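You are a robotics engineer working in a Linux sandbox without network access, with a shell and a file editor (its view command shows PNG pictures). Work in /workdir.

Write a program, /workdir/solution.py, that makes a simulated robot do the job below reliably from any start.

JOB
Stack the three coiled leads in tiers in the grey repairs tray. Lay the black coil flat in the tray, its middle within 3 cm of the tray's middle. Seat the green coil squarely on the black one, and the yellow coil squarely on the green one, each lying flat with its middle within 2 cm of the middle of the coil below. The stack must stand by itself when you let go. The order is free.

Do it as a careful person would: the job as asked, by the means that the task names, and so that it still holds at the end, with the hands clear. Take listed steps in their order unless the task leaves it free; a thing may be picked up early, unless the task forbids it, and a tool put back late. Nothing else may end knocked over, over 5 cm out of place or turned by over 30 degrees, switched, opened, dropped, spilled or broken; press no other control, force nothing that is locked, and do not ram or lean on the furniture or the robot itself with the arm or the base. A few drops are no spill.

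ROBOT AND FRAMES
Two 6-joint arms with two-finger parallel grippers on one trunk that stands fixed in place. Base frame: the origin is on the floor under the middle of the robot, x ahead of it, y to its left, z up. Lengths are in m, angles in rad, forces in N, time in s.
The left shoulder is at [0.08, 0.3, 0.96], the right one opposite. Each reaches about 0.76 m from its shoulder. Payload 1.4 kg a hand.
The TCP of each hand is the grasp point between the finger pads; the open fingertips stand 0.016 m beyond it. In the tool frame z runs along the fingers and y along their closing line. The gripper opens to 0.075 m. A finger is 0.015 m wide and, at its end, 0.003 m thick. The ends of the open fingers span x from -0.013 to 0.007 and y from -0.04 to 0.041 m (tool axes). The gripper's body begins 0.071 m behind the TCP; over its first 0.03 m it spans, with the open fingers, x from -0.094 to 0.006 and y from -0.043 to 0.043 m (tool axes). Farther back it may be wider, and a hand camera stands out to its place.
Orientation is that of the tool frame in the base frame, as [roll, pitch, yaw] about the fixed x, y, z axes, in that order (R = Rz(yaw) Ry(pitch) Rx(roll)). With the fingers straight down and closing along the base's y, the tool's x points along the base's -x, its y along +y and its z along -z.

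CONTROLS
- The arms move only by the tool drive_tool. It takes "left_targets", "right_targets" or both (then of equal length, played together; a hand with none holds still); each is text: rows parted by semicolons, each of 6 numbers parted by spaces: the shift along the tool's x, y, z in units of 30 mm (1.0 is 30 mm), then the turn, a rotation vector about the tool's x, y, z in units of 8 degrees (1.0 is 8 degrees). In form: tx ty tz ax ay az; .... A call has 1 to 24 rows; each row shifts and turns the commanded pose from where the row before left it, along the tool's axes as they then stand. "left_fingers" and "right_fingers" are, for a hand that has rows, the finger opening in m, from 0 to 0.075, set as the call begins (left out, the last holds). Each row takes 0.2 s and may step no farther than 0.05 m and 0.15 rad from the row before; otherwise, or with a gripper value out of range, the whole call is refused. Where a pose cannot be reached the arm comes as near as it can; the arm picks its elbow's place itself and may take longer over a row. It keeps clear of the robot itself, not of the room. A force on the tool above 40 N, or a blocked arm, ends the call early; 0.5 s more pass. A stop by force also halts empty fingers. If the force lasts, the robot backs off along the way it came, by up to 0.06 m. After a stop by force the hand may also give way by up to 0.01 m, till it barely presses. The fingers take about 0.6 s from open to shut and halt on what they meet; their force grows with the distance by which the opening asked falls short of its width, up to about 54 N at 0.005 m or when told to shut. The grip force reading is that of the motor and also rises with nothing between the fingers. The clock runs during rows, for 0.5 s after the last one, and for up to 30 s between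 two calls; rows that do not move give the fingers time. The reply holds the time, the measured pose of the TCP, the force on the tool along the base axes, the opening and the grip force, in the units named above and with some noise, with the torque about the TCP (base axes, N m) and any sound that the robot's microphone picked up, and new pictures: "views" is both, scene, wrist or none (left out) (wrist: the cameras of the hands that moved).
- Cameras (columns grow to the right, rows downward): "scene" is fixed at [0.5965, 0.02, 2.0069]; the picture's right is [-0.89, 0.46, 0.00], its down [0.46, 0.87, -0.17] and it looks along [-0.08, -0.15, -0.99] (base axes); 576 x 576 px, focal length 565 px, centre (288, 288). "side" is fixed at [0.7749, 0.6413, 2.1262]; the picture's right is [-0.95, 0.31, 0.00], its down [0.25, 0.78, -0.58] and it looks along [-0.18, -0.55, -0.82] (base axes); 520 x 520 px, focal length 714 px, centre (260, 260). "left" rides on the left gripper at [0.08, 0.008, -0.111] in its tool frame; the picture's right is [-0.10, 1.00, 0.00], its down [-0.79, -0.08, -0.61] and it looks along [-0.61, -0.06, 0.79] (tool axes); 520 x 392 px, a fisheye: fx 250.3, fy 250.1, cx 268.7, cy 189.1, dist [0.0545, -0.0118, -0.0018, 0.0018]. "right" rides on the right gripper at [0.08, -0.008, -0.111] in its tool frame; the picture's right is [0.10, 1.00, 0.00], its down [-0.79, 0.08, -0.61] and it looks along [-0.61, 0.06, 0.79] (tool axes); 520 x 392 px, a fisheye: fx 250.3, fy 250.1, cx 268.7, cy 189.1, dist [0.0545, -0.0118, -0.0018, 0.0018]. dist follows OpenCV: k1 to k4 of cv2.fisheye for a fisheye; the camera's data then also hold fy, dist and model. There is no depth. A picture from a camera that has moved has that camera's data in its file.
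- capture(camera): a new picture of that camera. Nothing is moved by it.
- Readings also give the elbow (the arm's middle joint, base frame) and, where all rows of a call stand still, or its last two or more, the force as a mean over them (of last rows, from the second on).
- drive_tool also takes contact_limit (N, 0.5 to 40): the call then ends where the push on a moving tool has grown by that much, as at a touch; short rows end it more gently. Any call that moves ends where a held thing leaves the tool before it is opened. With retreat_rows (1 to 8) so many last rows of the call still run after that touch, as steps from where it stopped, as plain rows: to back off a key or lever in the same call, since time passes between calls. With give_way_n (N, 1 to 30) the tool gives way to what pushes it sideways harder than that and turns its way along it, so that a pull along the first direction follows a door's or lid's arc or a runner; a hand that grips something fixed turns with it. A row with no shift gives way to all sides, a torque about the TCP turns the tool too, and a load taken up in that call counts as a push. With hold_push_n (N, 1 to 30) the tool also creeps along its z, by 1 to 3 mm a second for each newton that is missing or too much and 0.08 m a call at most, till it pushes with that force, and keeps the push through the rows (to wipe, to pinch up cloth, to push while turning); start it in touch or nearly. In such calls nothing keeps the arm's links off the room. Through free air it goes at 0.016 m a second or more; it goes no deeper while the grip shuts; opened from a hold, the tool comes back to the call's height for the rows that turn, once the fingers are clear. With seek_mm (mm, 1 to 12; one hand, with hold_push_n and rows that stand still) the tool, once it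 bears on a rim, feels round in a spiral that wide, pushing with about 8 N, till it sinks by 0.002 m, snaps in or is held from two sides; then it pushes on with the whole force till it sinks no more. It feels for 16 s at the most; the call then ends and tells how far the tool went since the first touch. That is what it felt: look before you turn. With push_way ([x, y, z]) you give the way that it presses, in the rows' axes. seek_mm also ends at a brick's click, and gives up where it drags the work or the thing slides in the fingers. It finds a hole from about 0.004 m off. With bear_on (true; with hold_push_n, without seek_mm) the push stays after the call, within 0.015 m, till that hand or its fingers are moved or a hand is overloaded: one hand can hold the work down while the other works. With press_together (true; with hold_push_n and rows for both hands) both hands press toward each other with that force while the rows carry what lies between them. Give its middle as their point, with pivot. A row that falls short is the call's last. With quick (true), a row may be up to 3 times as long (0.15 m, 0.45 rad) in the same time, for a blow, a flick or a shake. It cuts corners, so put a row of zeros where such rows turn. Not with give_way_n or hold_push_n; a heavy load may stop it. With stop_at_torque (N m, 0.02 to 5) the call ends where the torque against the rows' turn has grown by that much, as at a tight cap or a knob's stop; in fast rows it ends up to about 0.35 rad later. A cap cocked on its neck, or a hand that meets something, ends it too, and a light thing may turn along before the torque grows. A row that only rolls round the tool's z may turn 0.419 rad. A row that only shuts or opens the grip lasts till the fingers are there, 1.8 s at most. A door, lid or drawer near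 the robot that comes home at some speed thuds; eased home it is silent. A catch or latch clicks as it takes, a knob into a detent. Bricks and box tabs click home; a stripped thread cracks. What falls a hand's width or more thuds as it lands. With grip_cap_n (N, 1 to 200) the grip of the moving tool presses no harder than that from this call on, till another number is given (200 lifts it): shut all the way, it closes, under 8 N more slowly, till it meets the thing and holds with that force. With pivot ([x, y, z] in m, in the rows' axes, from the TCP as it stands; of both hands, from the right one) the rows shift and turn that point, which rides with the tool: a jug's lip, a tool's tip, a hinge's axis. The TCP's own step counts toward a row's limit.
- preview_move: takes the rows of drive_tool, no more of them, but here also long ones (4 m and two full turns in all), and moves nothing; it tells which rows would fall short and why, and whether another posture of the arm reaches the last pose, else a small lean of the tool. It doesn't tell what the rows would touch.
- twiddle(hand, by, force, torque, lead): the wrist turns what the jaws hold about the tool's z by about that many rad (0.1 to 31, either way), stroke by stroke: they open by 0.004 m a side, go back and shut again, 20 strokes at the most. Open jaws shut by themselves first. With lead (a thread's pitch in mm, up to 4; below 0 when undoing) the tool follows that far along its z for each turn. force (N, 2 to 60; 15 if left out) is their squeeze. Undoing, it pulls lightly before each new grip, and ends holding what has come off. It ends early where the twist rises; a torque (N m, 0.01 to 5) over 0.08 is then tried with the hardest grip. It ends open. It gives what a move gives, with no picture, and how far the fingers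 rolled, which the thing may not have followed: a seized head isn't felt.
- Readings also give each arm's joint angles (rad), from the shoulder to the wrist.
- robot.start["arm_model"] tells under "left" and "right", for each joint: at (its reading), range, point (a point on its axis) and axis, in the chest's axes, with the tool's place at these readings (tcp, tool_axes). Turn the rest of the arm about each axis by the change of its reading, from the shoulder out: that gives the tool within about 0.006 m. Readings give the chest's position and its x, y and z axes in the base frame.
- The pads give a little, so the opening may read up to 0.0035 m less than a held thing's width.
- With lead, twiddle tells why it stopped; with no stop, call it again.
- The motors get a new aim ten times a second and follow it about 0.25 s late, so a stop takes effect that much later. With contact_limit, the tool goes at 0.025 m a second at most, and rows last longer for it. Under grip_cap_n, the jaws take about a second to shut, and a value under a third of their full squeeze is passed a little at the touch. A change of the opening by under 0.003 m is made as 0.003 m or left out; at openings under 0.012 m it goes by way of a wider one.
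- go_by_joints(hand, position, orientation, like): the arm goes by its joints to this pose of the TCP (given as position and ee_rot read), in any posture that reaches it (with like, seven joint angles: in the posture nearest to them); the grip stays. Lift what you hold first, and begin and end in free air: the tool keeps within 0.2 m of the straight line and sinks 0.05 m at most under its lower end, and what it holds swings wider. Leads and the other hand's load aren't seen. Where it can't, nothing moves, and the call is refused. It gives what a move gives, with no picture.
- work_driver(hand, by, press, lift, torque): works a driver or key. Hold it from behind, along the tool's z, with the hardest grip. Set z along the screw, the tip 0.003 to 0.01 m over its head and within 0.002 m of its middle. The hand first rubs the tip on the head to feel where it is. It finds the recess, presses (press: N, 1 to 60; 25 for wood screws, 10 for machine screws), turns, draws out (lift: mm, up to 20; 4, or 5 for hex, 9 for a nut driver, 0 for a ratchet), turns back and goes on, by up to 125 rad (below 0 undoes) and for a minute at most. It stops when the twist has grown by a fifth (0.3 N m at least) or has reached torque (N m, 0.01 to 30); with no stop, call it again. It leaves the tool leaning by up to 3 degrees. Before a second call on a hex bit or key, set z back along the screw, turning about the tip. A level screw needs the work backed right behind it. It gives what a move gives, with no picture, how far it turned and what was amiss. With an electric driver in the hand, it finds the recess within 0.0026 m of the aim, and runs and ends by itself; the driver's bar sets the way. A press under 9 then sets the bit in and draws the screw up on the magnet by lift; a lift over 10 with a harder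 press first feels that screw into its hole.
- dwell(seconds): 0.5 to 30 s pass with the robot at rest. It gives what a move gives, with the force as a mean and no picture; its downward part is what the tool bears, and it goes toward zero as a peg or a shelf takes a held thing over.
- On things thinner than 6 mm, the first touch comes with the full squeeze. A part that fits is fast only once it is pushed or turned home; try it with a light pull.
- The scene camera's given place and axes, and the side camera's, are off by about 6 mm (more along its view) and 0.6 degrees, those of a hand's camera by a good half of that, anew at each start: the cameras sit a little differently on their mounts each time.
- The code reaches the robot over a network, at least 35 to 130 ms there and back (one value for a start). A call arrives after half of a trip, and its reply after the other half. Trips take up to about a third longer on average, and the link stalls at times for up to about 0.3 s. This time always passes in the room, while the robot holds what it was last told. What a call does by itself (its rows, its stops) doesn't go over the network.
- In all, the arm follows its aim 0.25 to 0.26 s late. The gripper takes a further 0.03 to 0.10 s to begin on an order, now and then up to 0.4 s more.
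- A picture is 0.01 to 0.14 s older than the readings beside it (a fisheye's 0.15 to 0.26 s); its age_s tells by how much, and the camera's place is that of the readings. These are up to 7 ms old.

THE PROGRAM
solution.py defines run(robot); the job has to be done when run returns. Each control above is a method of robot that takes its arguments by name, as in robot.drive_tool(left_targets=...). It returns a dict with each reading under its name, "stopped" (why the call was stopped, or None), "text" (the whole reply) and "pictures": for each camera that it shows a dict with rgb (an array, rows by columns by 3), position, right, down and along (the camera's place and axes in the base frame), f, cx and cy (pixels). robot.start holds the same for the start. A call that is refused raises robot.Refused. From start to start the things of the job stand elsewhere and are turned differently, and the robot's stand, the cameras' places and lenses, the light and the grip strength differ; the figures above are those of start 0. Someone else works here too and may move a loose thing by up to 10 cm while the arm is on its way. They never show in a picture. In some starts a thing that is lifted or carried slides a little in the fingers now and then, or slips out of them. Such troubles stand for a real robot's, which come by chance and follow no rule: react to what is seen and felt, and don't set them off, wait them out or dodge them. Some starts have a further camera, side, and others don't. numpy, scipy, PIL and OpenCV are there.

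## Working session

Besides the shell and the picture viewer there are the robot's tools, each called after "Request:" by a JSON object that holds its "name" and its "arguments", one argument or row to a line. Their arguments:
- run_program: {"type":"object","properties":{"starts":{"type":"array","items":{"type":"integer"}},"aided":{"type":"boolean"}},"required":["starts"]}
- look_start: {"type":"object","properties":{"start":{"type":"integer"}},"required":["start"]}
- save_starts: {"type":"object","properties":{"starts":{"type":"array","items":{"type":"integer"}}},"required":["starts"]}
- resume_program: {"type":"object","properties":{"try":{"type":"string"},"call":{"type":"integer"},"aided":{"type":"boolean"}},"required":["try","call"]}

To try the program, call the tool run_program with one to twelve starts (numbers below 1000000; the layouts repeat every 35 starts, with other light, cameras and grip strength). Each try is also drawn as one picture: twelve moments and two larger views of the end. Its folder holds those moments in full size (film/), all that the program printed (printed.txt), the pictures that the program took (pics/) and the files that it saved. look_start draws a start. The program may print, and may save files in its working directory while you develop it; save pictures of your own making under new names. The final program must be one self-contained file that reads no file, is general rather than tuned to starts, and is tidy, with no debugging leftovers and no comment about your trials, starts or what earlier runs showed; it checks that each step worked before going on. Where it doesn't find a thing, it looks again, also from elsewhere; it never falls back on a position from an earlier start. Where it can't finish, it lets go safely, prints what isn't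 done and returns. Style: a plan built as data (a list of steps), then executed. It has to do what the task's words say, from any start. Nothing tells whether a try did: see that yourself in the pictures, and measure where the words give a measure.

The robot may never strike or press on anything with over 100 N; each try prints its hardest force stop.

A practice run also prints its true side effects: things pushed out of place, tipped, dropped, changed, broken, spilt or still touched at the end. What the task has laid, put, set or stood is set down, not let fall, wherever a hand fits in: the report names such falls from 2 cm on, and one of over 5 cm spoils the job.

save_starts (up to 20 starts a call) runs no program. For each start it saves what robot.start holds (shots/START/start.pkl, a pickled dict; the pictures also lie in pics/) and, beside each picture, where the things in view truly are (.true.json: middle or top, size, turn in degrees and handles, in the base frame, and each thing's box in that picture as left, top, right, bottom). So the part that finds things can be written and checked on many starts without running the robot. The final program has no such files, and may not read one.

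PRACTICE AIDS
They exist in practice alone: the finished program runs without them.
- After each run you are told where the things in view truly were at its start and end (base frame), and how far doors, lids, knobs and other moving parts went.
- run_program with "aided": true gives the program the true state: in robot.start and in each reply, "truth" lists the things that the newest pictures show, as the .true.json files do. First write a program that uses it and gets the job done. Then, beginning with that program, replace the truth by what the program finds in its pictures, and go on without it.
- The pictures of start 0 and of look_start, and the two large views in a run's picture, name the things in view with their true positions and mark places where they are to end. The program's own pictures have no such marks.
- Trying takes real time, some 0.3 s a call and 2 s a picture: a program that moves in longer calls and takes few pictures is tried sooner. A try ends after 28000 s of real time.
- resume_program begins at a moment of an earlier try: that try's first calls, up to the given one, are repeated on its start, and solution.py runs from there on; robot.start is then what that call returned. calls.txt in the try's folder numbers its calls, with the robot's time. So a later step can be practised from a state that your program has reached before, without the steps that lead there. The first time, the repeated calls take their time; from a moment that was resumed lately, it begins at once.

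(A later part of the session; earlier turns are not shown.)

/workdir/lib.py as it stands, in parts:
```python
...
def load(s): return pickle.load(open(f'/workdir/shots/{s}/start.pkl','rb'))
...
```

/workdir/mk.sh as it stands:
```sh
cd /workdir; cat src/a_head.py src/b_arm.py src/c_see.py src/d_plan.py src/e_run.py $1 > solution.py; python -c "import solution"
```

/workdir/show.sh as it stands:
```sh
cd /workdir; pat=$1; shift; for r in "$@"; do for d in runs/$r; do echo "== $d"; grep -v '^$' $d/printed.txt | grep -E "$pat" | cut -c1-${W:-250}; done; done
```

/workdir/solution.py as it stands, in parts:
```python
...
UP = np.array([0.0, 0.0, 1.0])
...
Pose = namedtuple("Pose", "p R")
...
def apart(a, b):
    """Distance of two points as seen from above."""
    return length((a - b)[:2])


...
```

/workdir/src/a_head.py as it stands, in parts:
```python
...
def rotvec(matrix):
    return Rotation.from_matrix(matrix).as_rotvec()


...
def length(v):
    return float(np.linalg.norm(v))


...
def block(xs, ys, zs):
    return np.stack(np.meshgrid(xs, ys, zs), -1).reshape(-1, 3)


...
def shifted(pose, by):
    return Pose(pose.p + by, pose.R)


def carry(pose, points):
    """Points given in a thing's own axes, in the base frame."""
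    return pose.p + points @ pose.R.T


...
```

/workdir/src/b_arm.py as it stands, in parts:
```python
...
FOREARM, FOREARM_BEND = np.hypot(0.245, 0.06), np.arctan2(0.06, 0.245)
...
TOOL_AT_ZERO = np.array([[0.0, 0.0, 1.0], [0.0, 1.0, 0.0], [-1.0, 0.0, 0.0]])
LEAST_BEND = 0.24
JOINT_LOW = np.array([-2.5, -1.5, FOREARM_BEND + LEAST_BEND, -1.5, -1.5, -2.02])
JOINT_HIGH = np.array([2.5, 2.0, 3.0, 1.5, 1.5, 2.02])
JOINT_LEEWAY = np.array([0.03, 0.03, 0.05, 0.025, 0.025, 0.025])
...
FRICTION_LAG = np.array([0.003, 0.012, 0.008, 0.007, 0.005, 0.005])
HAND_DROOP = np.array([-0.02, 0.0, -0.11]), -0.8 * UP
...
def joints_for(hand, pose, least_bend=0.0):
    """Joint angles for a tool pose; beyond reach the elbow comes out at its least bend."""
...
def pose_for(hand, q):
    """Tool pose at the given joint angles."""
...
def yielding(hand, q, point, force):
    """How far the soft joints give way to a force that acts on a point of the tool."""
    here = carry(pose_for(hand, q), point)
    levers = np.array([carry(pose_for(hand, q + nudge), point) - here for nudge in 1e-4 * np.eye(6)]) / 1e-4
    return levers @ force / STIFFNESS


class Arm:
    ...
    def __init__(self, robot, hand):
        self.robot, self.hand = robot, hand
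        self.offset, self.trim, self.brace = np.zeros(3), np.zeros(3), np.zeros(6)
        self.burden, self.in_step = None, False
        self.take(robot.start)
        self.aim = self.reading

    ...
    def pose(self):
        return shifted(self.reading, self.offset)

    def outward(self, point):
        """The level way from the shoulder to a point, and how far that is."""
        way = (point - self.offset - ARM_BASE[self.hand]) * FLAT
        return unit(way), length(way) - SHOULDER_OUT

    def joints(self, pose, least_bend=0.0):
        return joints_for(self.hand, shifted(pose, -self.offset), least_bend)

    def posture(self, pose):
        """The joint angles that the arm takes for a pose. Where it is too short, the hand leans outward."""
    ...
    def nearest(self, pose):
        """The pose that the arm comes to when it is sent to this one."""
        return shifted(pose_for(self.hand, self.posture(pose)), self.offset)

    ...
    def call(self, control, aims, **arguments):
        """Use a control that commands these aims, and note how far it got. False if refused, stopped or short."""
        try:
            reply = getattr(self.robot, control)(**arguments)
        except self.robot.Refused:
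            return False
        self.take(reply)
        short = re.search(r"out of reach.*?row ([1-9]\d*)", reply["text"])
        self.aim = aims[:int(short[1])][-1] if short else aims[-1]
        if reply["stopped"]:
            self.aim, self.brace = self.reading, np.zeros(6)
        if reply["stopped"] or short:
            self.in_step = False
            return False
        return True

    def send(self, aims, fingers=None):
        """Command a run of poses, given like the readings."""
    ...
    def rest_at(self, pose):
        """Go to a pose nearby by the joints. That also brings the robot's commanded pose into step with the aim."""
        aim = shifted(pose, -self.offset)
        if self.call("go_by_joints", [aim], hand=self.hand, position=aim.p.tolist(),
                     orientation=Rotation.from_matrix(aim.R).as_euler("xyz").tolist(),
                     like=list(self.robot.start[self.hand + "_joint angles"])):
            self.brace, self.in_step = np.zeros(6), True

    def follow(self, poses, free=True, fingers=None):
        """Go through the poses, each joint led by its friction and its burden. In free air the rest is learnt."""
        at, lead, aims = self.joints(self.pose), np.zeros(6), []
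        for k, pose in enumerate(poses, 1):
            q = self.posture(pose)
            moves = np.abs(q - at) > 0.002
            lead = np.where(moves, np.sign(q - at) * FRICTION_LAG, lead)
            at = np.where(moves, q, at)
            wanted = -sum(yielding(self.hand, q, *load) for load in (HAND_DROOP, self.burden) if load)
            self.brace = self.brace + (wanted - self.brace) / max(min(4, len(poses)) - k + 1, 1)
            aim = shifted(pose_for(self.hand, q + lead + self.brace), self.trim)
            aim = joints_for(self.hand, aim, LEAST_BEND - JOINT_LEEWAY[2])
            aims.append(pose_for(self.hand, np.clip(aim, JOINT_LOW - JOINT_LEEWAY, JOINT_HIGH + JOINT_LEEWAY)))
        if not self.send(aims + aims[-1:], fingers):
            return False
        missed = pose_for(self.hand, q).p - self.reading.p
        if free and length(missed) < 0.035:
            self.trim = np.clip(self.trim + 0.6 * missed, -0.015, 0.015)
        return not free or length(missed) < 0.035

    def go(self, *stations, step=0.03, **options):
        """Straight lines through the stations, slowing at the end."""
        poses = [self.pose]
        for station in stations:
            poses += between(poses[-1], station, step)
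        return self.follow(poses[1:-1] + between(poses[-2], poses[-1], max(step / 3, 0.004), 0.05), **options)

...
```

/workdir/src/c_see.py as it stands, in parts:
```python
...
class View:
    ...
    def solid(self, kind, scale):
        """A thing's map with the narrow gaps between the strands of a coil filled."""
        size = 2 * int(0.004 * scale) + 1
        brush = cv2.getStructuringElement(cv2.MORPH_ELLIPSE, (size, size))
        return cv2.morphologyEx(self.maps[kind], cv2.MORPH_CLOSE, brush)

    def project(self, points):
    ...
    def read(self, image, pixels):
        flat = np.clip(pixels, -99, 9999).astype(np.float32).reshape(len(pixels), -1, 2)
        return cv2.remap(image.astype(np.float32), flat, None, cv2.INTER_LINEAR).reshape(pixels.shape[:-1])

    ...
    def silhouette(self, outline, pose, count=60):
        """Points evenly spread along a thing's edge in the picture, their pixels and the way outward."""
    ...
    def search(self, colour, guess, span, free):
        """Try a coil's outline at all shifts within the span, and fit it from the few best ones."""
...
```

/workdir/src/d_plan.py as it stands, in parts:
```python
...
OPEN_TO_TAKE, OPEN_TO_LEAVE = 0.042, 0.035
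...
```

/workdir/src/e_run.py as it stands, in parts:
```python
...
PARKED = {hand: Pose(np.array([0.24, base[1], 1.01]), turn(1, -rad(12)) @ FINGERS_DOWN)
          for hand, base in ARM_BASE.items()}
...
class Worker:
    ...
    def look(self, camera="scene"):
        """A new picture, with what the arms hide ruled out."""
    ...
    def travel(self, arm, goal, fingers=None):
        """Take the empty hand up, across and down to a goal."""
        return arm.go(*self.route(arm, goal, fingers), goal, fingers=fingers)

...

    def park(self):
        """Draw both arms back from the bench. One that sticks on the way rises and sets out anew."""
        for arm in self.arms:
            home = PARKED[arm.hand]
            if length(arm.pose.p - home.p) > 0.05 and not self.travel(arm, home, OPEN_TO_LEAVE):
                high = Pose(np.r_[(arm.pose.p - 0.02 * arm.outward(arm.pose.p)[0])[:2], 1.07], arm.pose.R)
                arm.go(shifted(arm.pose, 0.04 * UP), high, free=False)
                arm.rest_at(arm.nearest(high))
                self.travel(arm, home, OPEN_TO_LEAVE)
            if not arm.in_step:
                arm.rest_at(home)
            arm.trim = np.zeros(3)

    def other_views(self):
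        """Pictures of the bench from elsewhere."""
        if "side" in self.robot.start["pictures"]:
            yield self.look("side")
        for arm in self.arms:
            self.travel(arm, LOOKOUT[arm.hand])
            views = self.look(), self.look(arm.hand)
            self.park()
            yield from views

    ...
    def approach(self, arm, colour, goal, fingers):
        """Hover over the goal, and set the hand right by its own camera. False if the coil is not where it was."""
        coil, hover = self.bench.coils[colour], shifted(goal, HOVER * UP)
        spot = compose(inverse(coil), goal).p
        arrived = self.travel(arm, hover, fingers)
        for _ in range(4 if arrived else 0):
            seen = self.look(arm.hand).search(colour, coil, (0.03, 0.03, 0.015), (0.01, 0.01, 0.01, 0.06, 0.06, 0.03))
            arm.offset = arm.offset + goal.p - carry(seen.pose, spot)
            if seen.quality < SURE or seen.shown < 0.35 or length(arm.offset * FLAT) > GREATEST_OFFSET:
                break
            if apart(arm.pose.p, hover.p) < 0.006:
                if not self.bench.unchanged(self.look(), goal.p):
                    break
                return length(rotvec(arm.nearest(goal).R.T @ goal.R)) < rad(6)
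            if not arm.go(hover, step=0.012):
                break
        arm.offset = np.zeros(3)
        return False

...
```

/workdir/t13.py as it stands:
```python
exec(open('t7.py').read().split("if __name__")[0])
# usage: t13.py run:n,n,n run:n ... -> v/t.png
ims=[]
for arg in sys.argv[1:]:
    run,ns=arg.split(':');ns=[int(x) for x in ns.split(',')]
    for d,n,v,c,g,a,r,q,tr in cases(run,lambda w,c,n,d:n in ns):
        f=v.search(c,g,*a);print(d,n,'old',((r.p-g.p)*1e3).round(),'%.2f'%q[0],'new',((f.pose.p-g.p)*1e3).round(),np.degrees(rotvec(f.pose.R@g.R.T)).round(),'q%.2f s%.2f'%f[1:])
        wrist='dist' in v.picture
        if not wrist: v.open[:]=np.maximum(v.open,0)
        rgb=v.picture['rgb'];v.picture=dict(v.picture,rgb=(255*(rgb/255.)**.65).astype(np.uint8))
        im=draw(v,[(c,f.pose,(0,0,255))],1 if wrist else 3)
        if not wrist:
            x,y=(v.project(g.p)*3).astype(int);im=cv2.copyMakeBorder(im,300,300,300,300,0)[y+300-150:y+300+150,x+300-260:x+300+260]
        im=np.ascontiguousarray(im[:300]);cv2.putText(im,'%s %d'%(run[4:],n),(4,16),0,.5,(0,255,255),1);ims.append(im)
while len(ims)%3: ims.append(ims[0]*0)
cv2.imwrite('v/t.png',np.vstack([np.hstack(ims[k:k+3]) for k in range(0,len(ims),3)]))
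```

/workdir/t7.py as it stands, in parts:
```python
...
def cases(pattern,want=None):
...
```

```bash
cd /workdir && sed -i 's/search(colour, coil, (0.03, 0.03, 0.015), (0.01, 0.01, 0.01, 0.06, 0.06, 0.03))/search(colour, coil, (0.03, 0.03, 0.035), (0.01, 0.01, 0.01, 0.06, 0.06, 0.03))/' src/e_run.py && sed -i "s/f=v.search(c,g,\*a);print/f=v.search(c,g,(.03,.03,.035) if 'dist' in v.picture else a[0],a[1]);print/" t13.py && python t13.py 021_start707:62,68,114,120,108,70
```

```text
runs/021_start707 62 old [-30. -30. -15.] 0.00 new [ 35. -21.  52.] [ 1.  4. -0.] q0.92 s0.93
runs/021_start707 68 old [ 8.  1. 12.] 0.93 new [ 6.  1. 12.] [ 2.  9. -0.] q0.93 s1.00
runs/021_start707 70 old [-25.   4. -11.] 0.97 new [-25.   4. -11.] [-1. -3.  0.] q0.97 s1.00
runs/021_start707 108 old [ 29. -16.  -4.] 0.22 new [-16.   2. -39.] [-0. -1.  0.] q0.93 s0.87
runs/021_start707 114 old [30.  1. 23.] 0.93 new [31.  1. 22.] [ 3. 10. -0.] q0.92 s0.98
runs/021_start707 120 old [35.  4. 13.] 0.86 new [18. -1. 42.] [-1. -9.  0.] q0.91 s0.90
```

View /workdir/v/t.png

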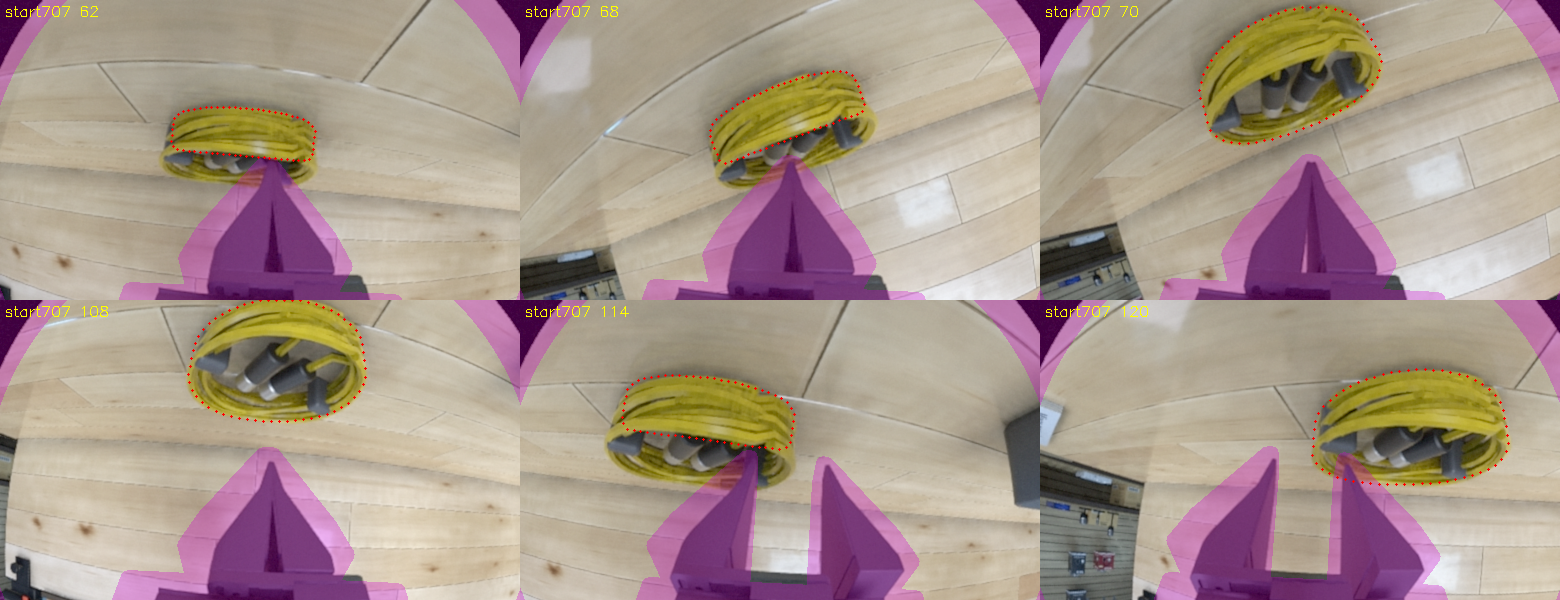

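```bash
cd /workdir && cat > x5.py <<'E'


def run(robot):
    import pickle
    np.set_printoptions(precision=3, suppress=True, linewidth=200)
    out = []
    print(robot.start["right_position"], robot.start["right_joint angles"], robot.start["clock"])
    for k in range(10):
        r = robot.capture(camera="right"); p = r["pictures"]["right"]; out.append(p)
        print(r.get("clock"), p.get("age_s"), np.array(p["position"]), np.array(p["along"]))
    for k in range(3):
        r = robot.dwell(seconds=0.5); print(r["right_position"], r["right_joint angles"], r["right_force"])
        r = robot.capture(camera="right"); p = r["pictures"]["right"]; out.append(p)
    pickle.dump(out, open("burst.pkl", "wb"))
    print("\n" * 3000)
E
cat src/a_head.py src/b_arm.py x5.py > solution.py; python -c "import solution"
```

```text
(no output)
```

Request:
{"name": "resume_program", "arguments": {
  "try": "021_start707",
  "call": 61,
  "aided": true
}}

```text
start 707: the program ran to its end; ended at 107 s after 16 calls; force stops 0; side effects: none; picture: runs/023_start707/film.png
truly, at the start (base frame, m): coiled lead middle [0.514, 0.307, 0.915], turned -65.0 degrees; repairs tray top [0.52, -0.017, 0.904], turned -90.0 degrees; coiled lead middle [0.486, -0.32, 0.915], turned 153.0 degrees; coiled lead middle [0.751, -0.326, 0.915], turned -120.0 degrees; offcut of cable middle [0.388, -0.553, 0.883]; case lid middle [0.132, -0.667, 1.06], turned to 0.0 degrees (shut 0.0, open 88.0); rear case latch middle [0.221, -0.676, 1.174], turned to -0.0 degrees (shut 0.0, open 80.0); microphone case middle [0.149, -0.746, 1.074], turned -168.0 degrees; front case latch middle [0.054, -0.712, 1.174], turned to -0.0 degrees (shut 0.0, open 80.0); channel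 four level knob middle [0.603, 0.502, 0.944], turned to 110.0 degrees (shut 0.0, open 270.0); channel three level knob middle [0.603, 0.552, 0.944], turned to 160.0 degrees (shut 0.0, open 270.0); repairs tray middle [0.52, -0.017, 0.925], turned -90.0 degrees; channel four bass knob middle [0.646, 0.502, 0.944], turned to 70.0 degrees (shut 0.0, open 270.0); channel three bass knob middle [0.646, 0.552, 0.944], turned to 110.0 degrees (shut 0.0, open 270.0); channel two level knob middle [0.603, 0.602, 0.944], turned to 135.0 degrees (shut 0.0, open 270.0); manual middle [0.566, -0.72, 0.904], turned -76.0 degrees
truly, at the end (base frame, m): coiled lead middle [0.52, -0.016, 0.919], turned -105.0 degrees; repairs tray top [0.523, -0.021, 0.904], turned -90.0 degrees; coiled lead middle [0.514, -0.02, 0.95], turned 153.0 degrees; coiled lead middle [0.751, -0.326, 0.915], turned -119.0 degrees; repairs tray middle [0.523, -0.021, 0.925], turned -90.0 degrees; offcut of cable middle [0.388, -0.553, 0.883]; channel four level knob middle [0.603, 0.502, 0.944], turned to 110.0 degrees (shut 0.0, open 270.0); channel three level knob middle [0.603, 0.552, 0.944], turned to 160.0 degrees (shut 0.0, open 270.0); manual middle [0.566, -0.72, 0.904], turned -76.0 degrees
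truly, parts that move: case lid turns from 0 (shut) to 88 (open) degrees: 0 at the start, 0 to 0 on the way, 0 at the end; rear case latch turns from 0 (shut) to 80 (open) degrees: -0 at the start, -0 to -0 on the way, -0 at the end; front case latch turns from 0 (shut) to 80 (open) degrees: -0 at the start, -0 to -0 on the way, -0 at the end; channel four level knob turns from 0 (shut) to 270 (open) degrees: 110 at the start, 110 to 110 on the way, 110 at the end; channel three level knob turns from 0 (shut) to 270 (open) degrees: 160 at the start, 160 to 160 on the way, 160 at the end; channel four bass knob turns from 0 (shut) to 270 (open) degrees: 70 at the start, 70 to 70 on the way, 70 at the end; channel three bass knob turns from 0 (shut) to 270 (open) degrees: 110 at the start, 110 to 110 on the way, 110 at the end; channel two level knob turns from 0 (shut) to 270 (open) degrees: 135 at the start, 135 to 135 on the way, 135 at the end
```

```bash
cd /workdir && sh show.sh . '023*'; cat > t28.py <<'E'
exec(open('lib.py').read())
P=pickle.load(open('runs/023_start707/burst.pkl','rb'))
ims=[np.ascontiguousarray(p['rgb'][40:260,100:420,::-1]) for p in P[:12]]
cv2.imwrite('v/t.png',np.vstack([np.hstack(ims[k:k+4]) for k in range(0,12,4)]))
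E
python t28.py
```

```text
== runs/023_start707
[0.7127, -0.3046, 1.018] [-0.007, 0.977, 0.0, 0.508, 0.677, 1.567, -0.003] 101.6
None 0.186 [ 0.575 -0.311  1.011] [0.997 0.059 0.05 ]
None 0.183 [ 0.574 -0.311  1.007] [0.998 0.059 0.038]
None 0.18 [ 0.573 -0.311  1.004] [0.998 0.059 0.026]
None 0.177 [ 0.572 -0.311  1.001] [0.998 0.059 0.014]
None 0.164 [ 0.571 -0.311  1.   ] [0.998 0.059 0.009]
None 0.194 [ 0.571 -0.311  1.   ] [0.998 0.059 0.009]
None 0.168 [ 0.571 -0.311  1.   ] [0.998 0.059 0.011]
None 0.165 [ 0.571 -0.311  1.   ] [0.998 0.059 0.01 ]
None 0.163 [ 0.571 -0.311  1.   ] [0.998 0.059 0.01 ]
None 0.18 [ 0.572 -0.311  1.001] [0.998 0.059 0.013]
[0.7096, -0.3045, 0.9999] [-0.007, 0.997, 0.0, 0.513, 0.698, 1.567, -0.003] [-12.7, 0.7, -3.7]
[0.7096, -0.3045, 0.9999] [-0.007, 0.997, 0.0, 0.513, 0.698, 1.567, -0.003] [-12.3, 0.0, -3.1]
[0.7096, -0.3045, 0.9999] [-0.007, 0.997, 0.0, 0.511, 0.698, 1.567, -0.003] [-12.7, 0.1, -2.8]
```

View /workdir/v/t.png

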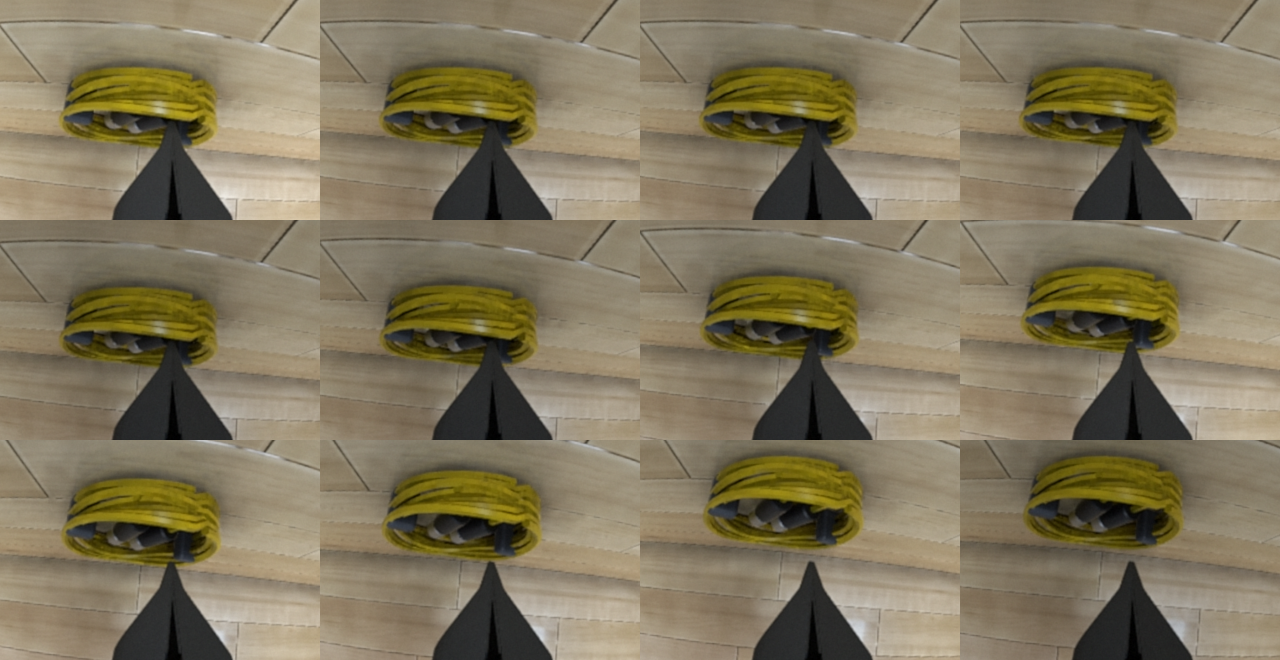

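```bash
cd /workdir && rm -rf src_v3 && cp -r src src_v3 && cat > t29.py <<'E'
exec(open('t7.py').read().split("if __name__")[0])
from multiprocessing import Pool
def multi(self,colour,guess,span,free,k=3):
    points, _, out = self.silhouette(COIL_OUTLINE, guess)
    shifts = block(*(0.005 * np.arange(-n, n + 1) for n in np.round(np.array(span) / 0.005)))[:, None]
    pixels = self.project(carry(guess, points) + shifts)
    scale = self.picture["f"] / length(guess.p - self.origin)
    image, score = self.solid(colour, scale), 0
    for a,b in ((0.0025,0.0025), (0.006,0.006),(0.004,0.013)):
        inside, outside = pixels - a * scale * out, pixels + b * scale * out
        sight = self.read(self.open, inside) * self.read(self.open, outside)
        score += (sight * (self.read(image, inside) - self.read(image, outside))).sum(1)
    res=[]
    for _ in range(k):
        s=shifts[score.argmax(),0];f=self.fit(colour,shifted(guess,s),free)
        _,px,o=self.silhouette(COIL_OUTLINE,f.pose)
        ring=px[:,None]+o[:,None]*scale*np.array([.006,.009,.012,.015])[:,None]
        spill=(self.read(image,ring)*self.read(self.open,ring)).max(1).mean()
        res.append((score.max(),spill,f))
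        score=np.where(np.linalg.norm(shifts[:,0]-s,axis=1)<0.014,-np.inf,score)
    return res
def one(pat):
  out=[]
  for d,n,v,c,g,a,r,q,tr in cases(pat,lambda w,c,n,d:w):
    fs=multi(v,c,g,(.03,.03,.035),a[1],k=4)
    out.append((d[5:],n,c,r.p-g.p,q,[(sc,f.pose.p-g.p,np.degrees(length(rotvec(f.pose.R@g.R.T))),f.quality,f.shown,sp) for sc,sp,f in fs]))
  return out
pats=[os.path.basename(os.path.dirname(f)) for f in sorted(glob.glob('runs/01[5-9]*/log.pkl')+glob.glob('runs/02[01]*/log.pkl'))]
with Pool(2) as p: R=sum(p.map(one,pats),[])
pickle.dump(R,open('t29.pkl','wb'));print(len(R))
E
OMP_NUM_THREADS=1 python t29.py
cat > t30.py <<'E'
import pickle,numpy as np
R=pickle.load(open('t29.pkl','rb'));R0=pickle.load(open('t26.pkl','rb'))
for c in('black','green','yellow'): print(c,np.percentile([max(r[5][:3],key=lambda f:f[3]*f[4]**.3)[5] for r in R if r[2]==c],[50,75,90,97,100]).round(2))
for (d,n,c,old,q,fs),r0 in zip(R,R0):
    f=max(fs[:3],key=lambda f:f[3]*f[4]**.3-f[5]);f0=max(r0[5][:3],key=lambda f:f[3]*f[4]**.3)
    if np.linalg.norm(f[1]-f0[1])>.005 or '707' in d and n in(62,68,114):
        print(d,n,c,'old',(f0[1]*1e3).round().astype(int),'%.2f'%f0[3],*['|%s%.0f %s t%.0f q%.2f s%.2f sp%.2f'%('*' if g is f else ' ',g[0],(g[1]*1e3).round().astype(int),*g[2:]) for g in fs[:4]])
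E
python t30.py
```

```text
599
black [0.07 0.13 0.17 0.22 0.35]
green [0.   0.   0.   0.01 0.15]
yellow [0.   0.   0.   0.03 0.27]
017_start10 99 yellow old [ 20 -11   2] 0.77 | 99 [ 22 -11   1] t6 q0.75 s1.00 sp0.14 |*84 [ 3 -4 10] t10 q0.73 s1.00 sp0.05 | 77 [ 4 -6  4] t5 q0.66 s1.00 sp0.00 | 68 [ 4 -4  9] t10 q0.72 s1.00 sp0.06
017_start13 80 yellow old [0 1 0] 0.82 | 117 [0 1 0] t2 q0.82 s0.83 sp0.03 |*110 [-3 -9  3] t3 q0.81 s0.88 sp0.00 | 106 [ 5 12 -9] t0 q0.66 s0.88 sp0.22 | 87 [0 0 0] t2 q0.79 s0.83 sp0.04
017_start20 18 black old [10 61 -1] 0.92 | 72 [  2 -27 -38] t5 q0.55 s1.00 sp0.39 | 64 [  0 -24 -37] t6 q0.57 s1.00 sp0.35 |*64 [  2  29 -19] t6 q0.64 s0.62 sp0.17 | 62 [  8 -16 -30] t5 q0.52 s1.00 sp0.42
018_start28 47 green old [ 3 -8 -9] 0.95 | 74 [  8 -17 -13] t2 q0.85 s0.50 sp0.02 | 72 [ 3 -8 -9] t4 q0.95 s0.45 sp0.00 |*58 [-2  0 -6] t5 q0.97 s0.43 sp0.00 | 52 [ 12 -21 -15] t1 q0.86 s0.50 sp0.03
019_start25 56 green old [ 11  27 -31] 0.18 | 21 [ 0 22  4] t1 q0.11 s0.93 sp0.13 |*20 [30  5 -8] t0 q0.13 s0.95 sp0.11 | 18 [-1 28  9] t0 q0.14 s0.88 sp0.13 | 18 [22 -4 -1] t0 q0.13 s0.82 sp0.09
019_start25 60 green old [-35   9 -25] 0.62 | 42 [-29  -1 -30] t3 q0.58 s0.43 sp0.09 | 39 [-35  10 -25] t4 q0.61 s0.42 sp0.09 |*38 [-28   1 -29] t5 q0.60 s0.45 sp0.08 | 36 [  3  45 -24] t5 q0.45 s0.55 sp0.23
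019_start26 23 black old [-3  3  0] 0.67 | 106 [ -1  22 -11] t3 q0.67 s1.00 sp0.35 |*90 [ -1  25 -13] t4 q0.70 s1.00 sp0.35 | 88 [-3  4  0] t6 q0.65 s1.00 sp0.35 | 82 [-3  3  0] t6 q0.67 s1.00 sp0.34
019_start26 36 black old [ 0 19  2] 0.67 | 102 [ 2 21  1] t4 q0.65 s0.97 sp0.35 | 85 [ 0 19  2] t3 q0.67 s0.97 sp0.36 |*75 [ 1 -1 12] t9 q0.72 s0.97 sp0.27 | 75 [ 3 30 -4] t5 q0.66 s0.97 sp0.33
020_start48 7 black old [35 21 16] 0.21 |*26 [19 37 20] t3 q0.25 s0.90 sp0.22 | 26 [29 23 15] t2 q0.22 s0.90 sp0.24 | 22 [35 21 16] t2 q0.21 s0.92 sp0.27 | 19 [ 37  31 -19] t6 q0.19 s1.00 sp0.32
020_start48 19 black old [-5 -7 -1] 0.77 | 61 [-5 -7 -1] t3 q0.77 s0.68 sp0.17 | 55 [-5 -7 -1] t3 q0.77 s0.68 sp0.17 |*51 [-26  -8  12] t4 q0.82 s0.53 sp0.12 | 50 [-5 -7 -1] t3 q0.77 s0.68 sp0.18
021_start707 62 yellow old [ 35 -21  52] 0.92 | 32 [ 36 -21  52] t3 q0.91 s0.93 sp0.26 |*22 [ 30 -22  53] t3 q0.98 s0.92 sp0.27 | 18 [ 34 -20  53] t2 q0.92 s0.92 sp0.27 | 16 [ 36 -21  52] t3 q0.90 s0.93 sp0.26
021_start707 68 yellow old [ 6  1 12] 0.93 |*90 [-5  3 32] t7 q0.96 s0.85 sp0.00 | 82 [ 6  1 12] t9 q0.94 s1.00 sp0.20 | 82 [17  3  9] t8 q0.87 s1.00 sp0.26 | 77 [-6  4 32] t7 q0.95 s0.85 sp0.00
021_start707 114 yellow old [31  1 22] 0.92 |*80 [19  1 45] t9 q0.92 s0.88 sp0.00 | 57 [33  1 21] t10 q0.87 s1.00 sp0.15 | 49 [29  1 22] t11 q0.89 s1.00 sp0.11 | 45 [13 11 21] t6 q0.29 s1.00 sp0.13
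```

```bash
cd /workdir && python - <<'E'
import re
p='src/b_arm.py';s=open(p).read()
old=s[s.index('    def follow(self'):s.index('    def go(self')]
new='''    def postures(self, poses):
        """Joint angles along the poses, in smaller steps toward full stretch, where the arm is apt to swing."""
        way = [self.posture(self.pose)]
        for pose in poses:
            last, q = way[-1], self.posture(pose)
            steps = np.abs(q - last)[1:4].max() / (PACE * (min(q[2], last[2]) - FOREARM_BEND))
            way += list(np.linspace(last, q, int(steps) + 2)[1:])
        return way[1:]

    def follow(self, poses, free=True, fingers=None):
        """Go through the poses, each joint led by its friction and its burden. In free air the rest is learnt."""
        at, lead, aims, postures = self.joints(self.pose), np.zeros(6), [], self.postures(poses)
        for k, q in enumerate(postures, 1):
            moves = np.abs(q - at) > 0.002
            lead = np.where(moves, np.sign(q - at) * FRICTION_LAG, lead)
            at = np.where(moves, q, at)
            wanted = -sum(yielding(self.hand, q, *load) for load in (HAND_DROOP, self.burden) if load)
            self.brace = self.brace + (wanted - self.brace) / max(min(4, len(postures)) - k + 1, 1)
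            aim = shifted(pose_for(self.hand, q + lead + self.brace), self.trim)
            aim = joints_for(self.hand, aim, LEAST_BEND - JOINT_LEEWAY[2])
            aims.append(pose_for(self.hand, np.clip(aim, JOINT_LOW - JOINT_LEEWAY, JOINT_HIGH + JOINT_LEEWAY)))
        rows_to_settle = 5 if free and q[2] < STRETCHED else 1
        if not self.send(aims + aims[-1:] * rows_to_settle, fingers):
            return False
        missed = pose_for(self.hand, q).p - self.reading.p
        if free and length(missed) < 0.035:
            self.trim = np.clip(self.trim + 0.6 * missed, -0.015, 0.015)
        return not free or length(missed) < 0.035

'''
s=s.replace(old,new)
s=s.replace("LEAST_BEND = 0.24\n","LEAST_BEND, STRETCHED, PACE = 0.24, 0.9, 0.16\n")
s=s.replace("        self.burden, self.in_step = None, False\n","        self.burden = None\n")
s=s.replace('''        if reply["stopped"] or short:
            self.in_step = False
            return False
        return True
''','''        return not (reply["stopped"] or short)
''')
s=s.replace("            self.brace, self.in_step = np.zeros(6), True\n","            self.brace = np.zeros(6)\n")
open(p,'w').write(s)
p='src/e_run.py';s=open(p).read()
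old=s[s.index('    def park(self'):s.index('    def other_views')]
new='''    def park(self):
        """Draw both arms back from the bench. One that sticks on the way rises and sets out anew."""
        for arm in self.arms:
            home, arm.trim = PARKED[arm.hand], np.zeros(3)
            if length(arm.reading.p - home.p) < 0.02:
                continue
            if not self.travel(arm, shifted(home, arm.offset), OPEN_TO_LEAVE):
                high = Pose(np.r_[(arm.pose.p - 0.02 * arm.outward(arm.pose.p)[0])[:2], 1.07], arm.pose.R)
                arm.go(shifted(arm.pose, 0.04 * UP), high, free=False)
                arm.rest_at(arm.nearest(high))
                self.travel(arm, shifted(home, arm.offset), OPEN_TO_LEAVE)
            arm.rest_at(shifted(home, arm.offset))
            arm.trim = np.zeros(3)

'''
s=s.replace(old,new)
s=s.replace('''        for _ in range(4 if arrived else 0):
            seen = self.look(arm.hand).search(colour, coil, (0.03, 0.03, 0.035)''','''        for tolerance in (0.006, 0.006, 0.009, 0.012) if arrived else ():
            seen = self.look(arm.hand).search(colour, coil, (0.03, 0.03, 0.035)''')
s=s.replace("if apart(arm.pose.p, hover.p) < 0.006:","if apart(arm.pose.p, hover.p) < tolerance:")
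open(p,'w').write(s)
E
sh mk.sh dbg.py; grep -n "in_step" solution.py; diff src_v3/e_run.py src/e_run.py
```

```text
72,73c72,75
<             home = PARKED[arm.hand]
<             if length(arm.pose.p - home.p) > 0.05 and not self.travel(arm, home, OPEN_TO_LEAVE):
---
>             home, arm.trim = PARKED[arm.hand], np.zeros(3)
>             if length(arm.reading.p - home.p) < 0.02:
>                 continue
>             if not self.travel(arm, shifted(home, arm.offset), OPEN_TO_LEAVE):
77,79c79,80
<                 self.travel(arm, home, OPEN_TO_LEAVE)
<             if not arm.in_step:
<                 arm.rest_at(home)
---
>                 self.travel(arm, shifted(home, arm.offset), OPEN_TO_LEAVE)
>             arm.rest_at(shifted(home, arm.offset))
113c114
<         for _ in range(4 if arrived else 0):
---
>         for tolerance in (0.006, 0.006, 0.009, 0.012) if arrived else ():
118c119
<             if apart(arm.pose.p, hover.p) < 0.006:
---
>             if apart(arm.pose.p, hover.p) < tolerance:
```

```bash
cd /workdir && python - <<'E'
p='src/e_run.py';s=open(p).read()
old=s[s.index('    def park(self'):s.index('    def other_views')]
new='''    def park(self):
        """Draw both arms back from the bench. One that sticks on the way rises and sets out anew."""
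        for arm in self.arms:
            home, arm.trim = shifted(PARKED[arm.hand], arm.offset), np.zeros(3)
            if length(arm.pose.p - home.p) < 0.03:
                continue
            if not self.travel(arm, home, OPEN_TO_LEAVE):
                high = Pose(np.r_[(arm.pose.p - 0.02 * arm.outward(arm.pose.p)[0])[:2], 1.07], arm.pose.R)
                arm.go(shifted(arm.pose, 0.04 * UP), high, free=False)
                arm.rest_at(arm.nearest(high))
                self.travel(arm, home, OPEN_TO_LEAVE)
            arm.rest_at(home)
            arm.trim = np.zeros(3)

'''
s=s.replace(old,new);open(p,'w').write(s)
E
sh mk.sh dbg.py; python sum.py '019*' '020*' '021*' | grep -E ' D[rl]' | cut -c1-200
```

```text
019_start10 [1, 3, 1] Tlb SLIP BACK x Tlb t0/h2 Tlg t0/h-2 Dry Try t0/h5 99 clock 151.3
019_start16 [4, 2, 4] Tlb x Tlb x Tlb t6/h2 Trg t0/h2 Dry Try t0/h2 91 clock 149.8
019_start17 [17, 5, 3] Tlb SLIP BACK x Tlb t14/h3 Trg SLIP BACK x Trg t10/h2 Dry Try t12/h2 109 clock 180.9
019_start22 [4, 3, 4] Tlb CHG x Tlb t0/h1 Trg t0/h3 Dry Try t2/h5 87 clock 140.2
019_start26 [3, 1, 2] Trb x Trb SLIP BACK x Trb x Trb BACK t0/h9 x Trb t0/h-4 Trg t0/h0 Dry Try SLIP BACK x Try t0/h0 144 clock 241.2
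019_start30 [5, 1, 4] Tlb t0/h11 Trg t0/h-2 Dry Try t0/h2 82 clock 126.8
019_start31 [1, 2, 4] Tlb t0/h6 Trg SLIP BACK x Trg t0/h4 Dry Try t0/h5 90 clock 149.7
019_start32 [4, 4, 4] Tlb x Tlb t0/h12 Trg t0/h3 Dry Try t0/h4 94 clock 143.9
019_start33 [1, 8, 2] Tlb t0/h2 Trg t0/h10 Dry Try t0/h3 83 clock 131.3
020_start37 [1, 2, 2] Trb t0/h-3 Trg t0/h2 Dry Try SLIP BACK x Try t0/h0 92 clock 149.1
020_start39 [12, 6, 4] Tlb x Dlb Tlb t0/h4 Trg t0/h6 Dry Try t2/h2 102 clock 177.4
020_start43 [12, 1, 4] Dlb Tlb via t0/h1 Trb x Trb t0/h8 OOR Trg t0/h-2 Dry FORCE x Dry Try t4/h4 140 clock 238.5
020_start48 [3, 3, 1] Tlb x Tlb x Tlb t14/h12 Trg t0/h-2 Dry Try t0/h1 99 clock 164.6
020_start52 [20, 5, 6] Tlb via t0/h0 Trb t8/h-1 Trg t12/h-1 Dry Try t8/h2 109 clock 181.5
020_start53 [17, 4, 1] Tlb t0/h1 Trg t12/h5 Dry Dry Try via t0/h2 Tly t4/h1 118 clock 213.2
020_start58 [2, 2, 2] Tlb t0/h0 Trg via t0/h-1 Tlg x Tlg x Tlg t0/h0 Dry Try via t0/h-1 Tly t0/h0 137 clock 246.7
020_start59 [6, 4, 7] Tlb t0/h0 Trg x Trg via t0/h3 Tlg t0/h-2 Dry Try via t0/h1 Tly t0/h-2 126 clock 209.1
020_start62 [19, 5, 5] Tlb t0/h1 Trg t2/h4 Dry Try t2/h2 80 clock 134.2
020_start87 [17, 4, 5] Tlb via t0/h3 Tlb t12/h5 Trg t10/h2 Dry Try t8/h2 110 clock 190.2
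021_start700 [3, 6, 1] Tlb x Tlb t0/h7 Trg t2/h-1 Dry Try t0/h-1 89 clock 151.1
021_start701 [4, 2, 4] Tlb t0/h1 Trg SLIP BACK x Trg t0/h1 Dry Try t0/h4 94 clock 151.3
021_start703 [3, 3, 1] Tlb t0/h-1 Trg t0/h4 Dry Try t0/h3 82 clock 135.8
021_start705 [5, 6, 3] Tlb t0/h3 Trg t0/h11 Dry Try t0/h2 84 clock 138.2
021_start706 [1, 3, 2] Tlb t0/h6 Trg x Trg t0/h4 Dry Try t0/h6 86 clock 139.6
021_start707 [2, 8, 2] Tlb x Tlb t0/h2 Trg t4/h10 Dry x Dry x Dry x Dry OOR OOR Dry x Try x Try x Try x Try x Try x Try FORCE x Try t0/h-1 178 clock 331.1
021_start709 [4, 3, 5] Tlb t0/h5 Trg t0/h7 Dry Try t0/h3 82 clock 132.4
021_start711 [3, 2, 2] Tlb x Tlb t0/h5 Trg SLIP BACK x Trg SLIP BACK x Trg t0/h2 Dry Try t0/h0 110 clock 185.0
021_start712 [8, 1, 4] Tlb t0/h1 Trg t0/h-3 Dry Try t0/h2 78 clock 127.6
021_start719 [13, 2, 2] Tlb t2/h1 Trg t0/h4 Dry Try t0/h2 81 clock 135.7
021_start721 [8, 12, 1] Tlb x Tlb t0/h2 Trg t0/h16 Dry Try t16/h5 96 clock 154.7
```

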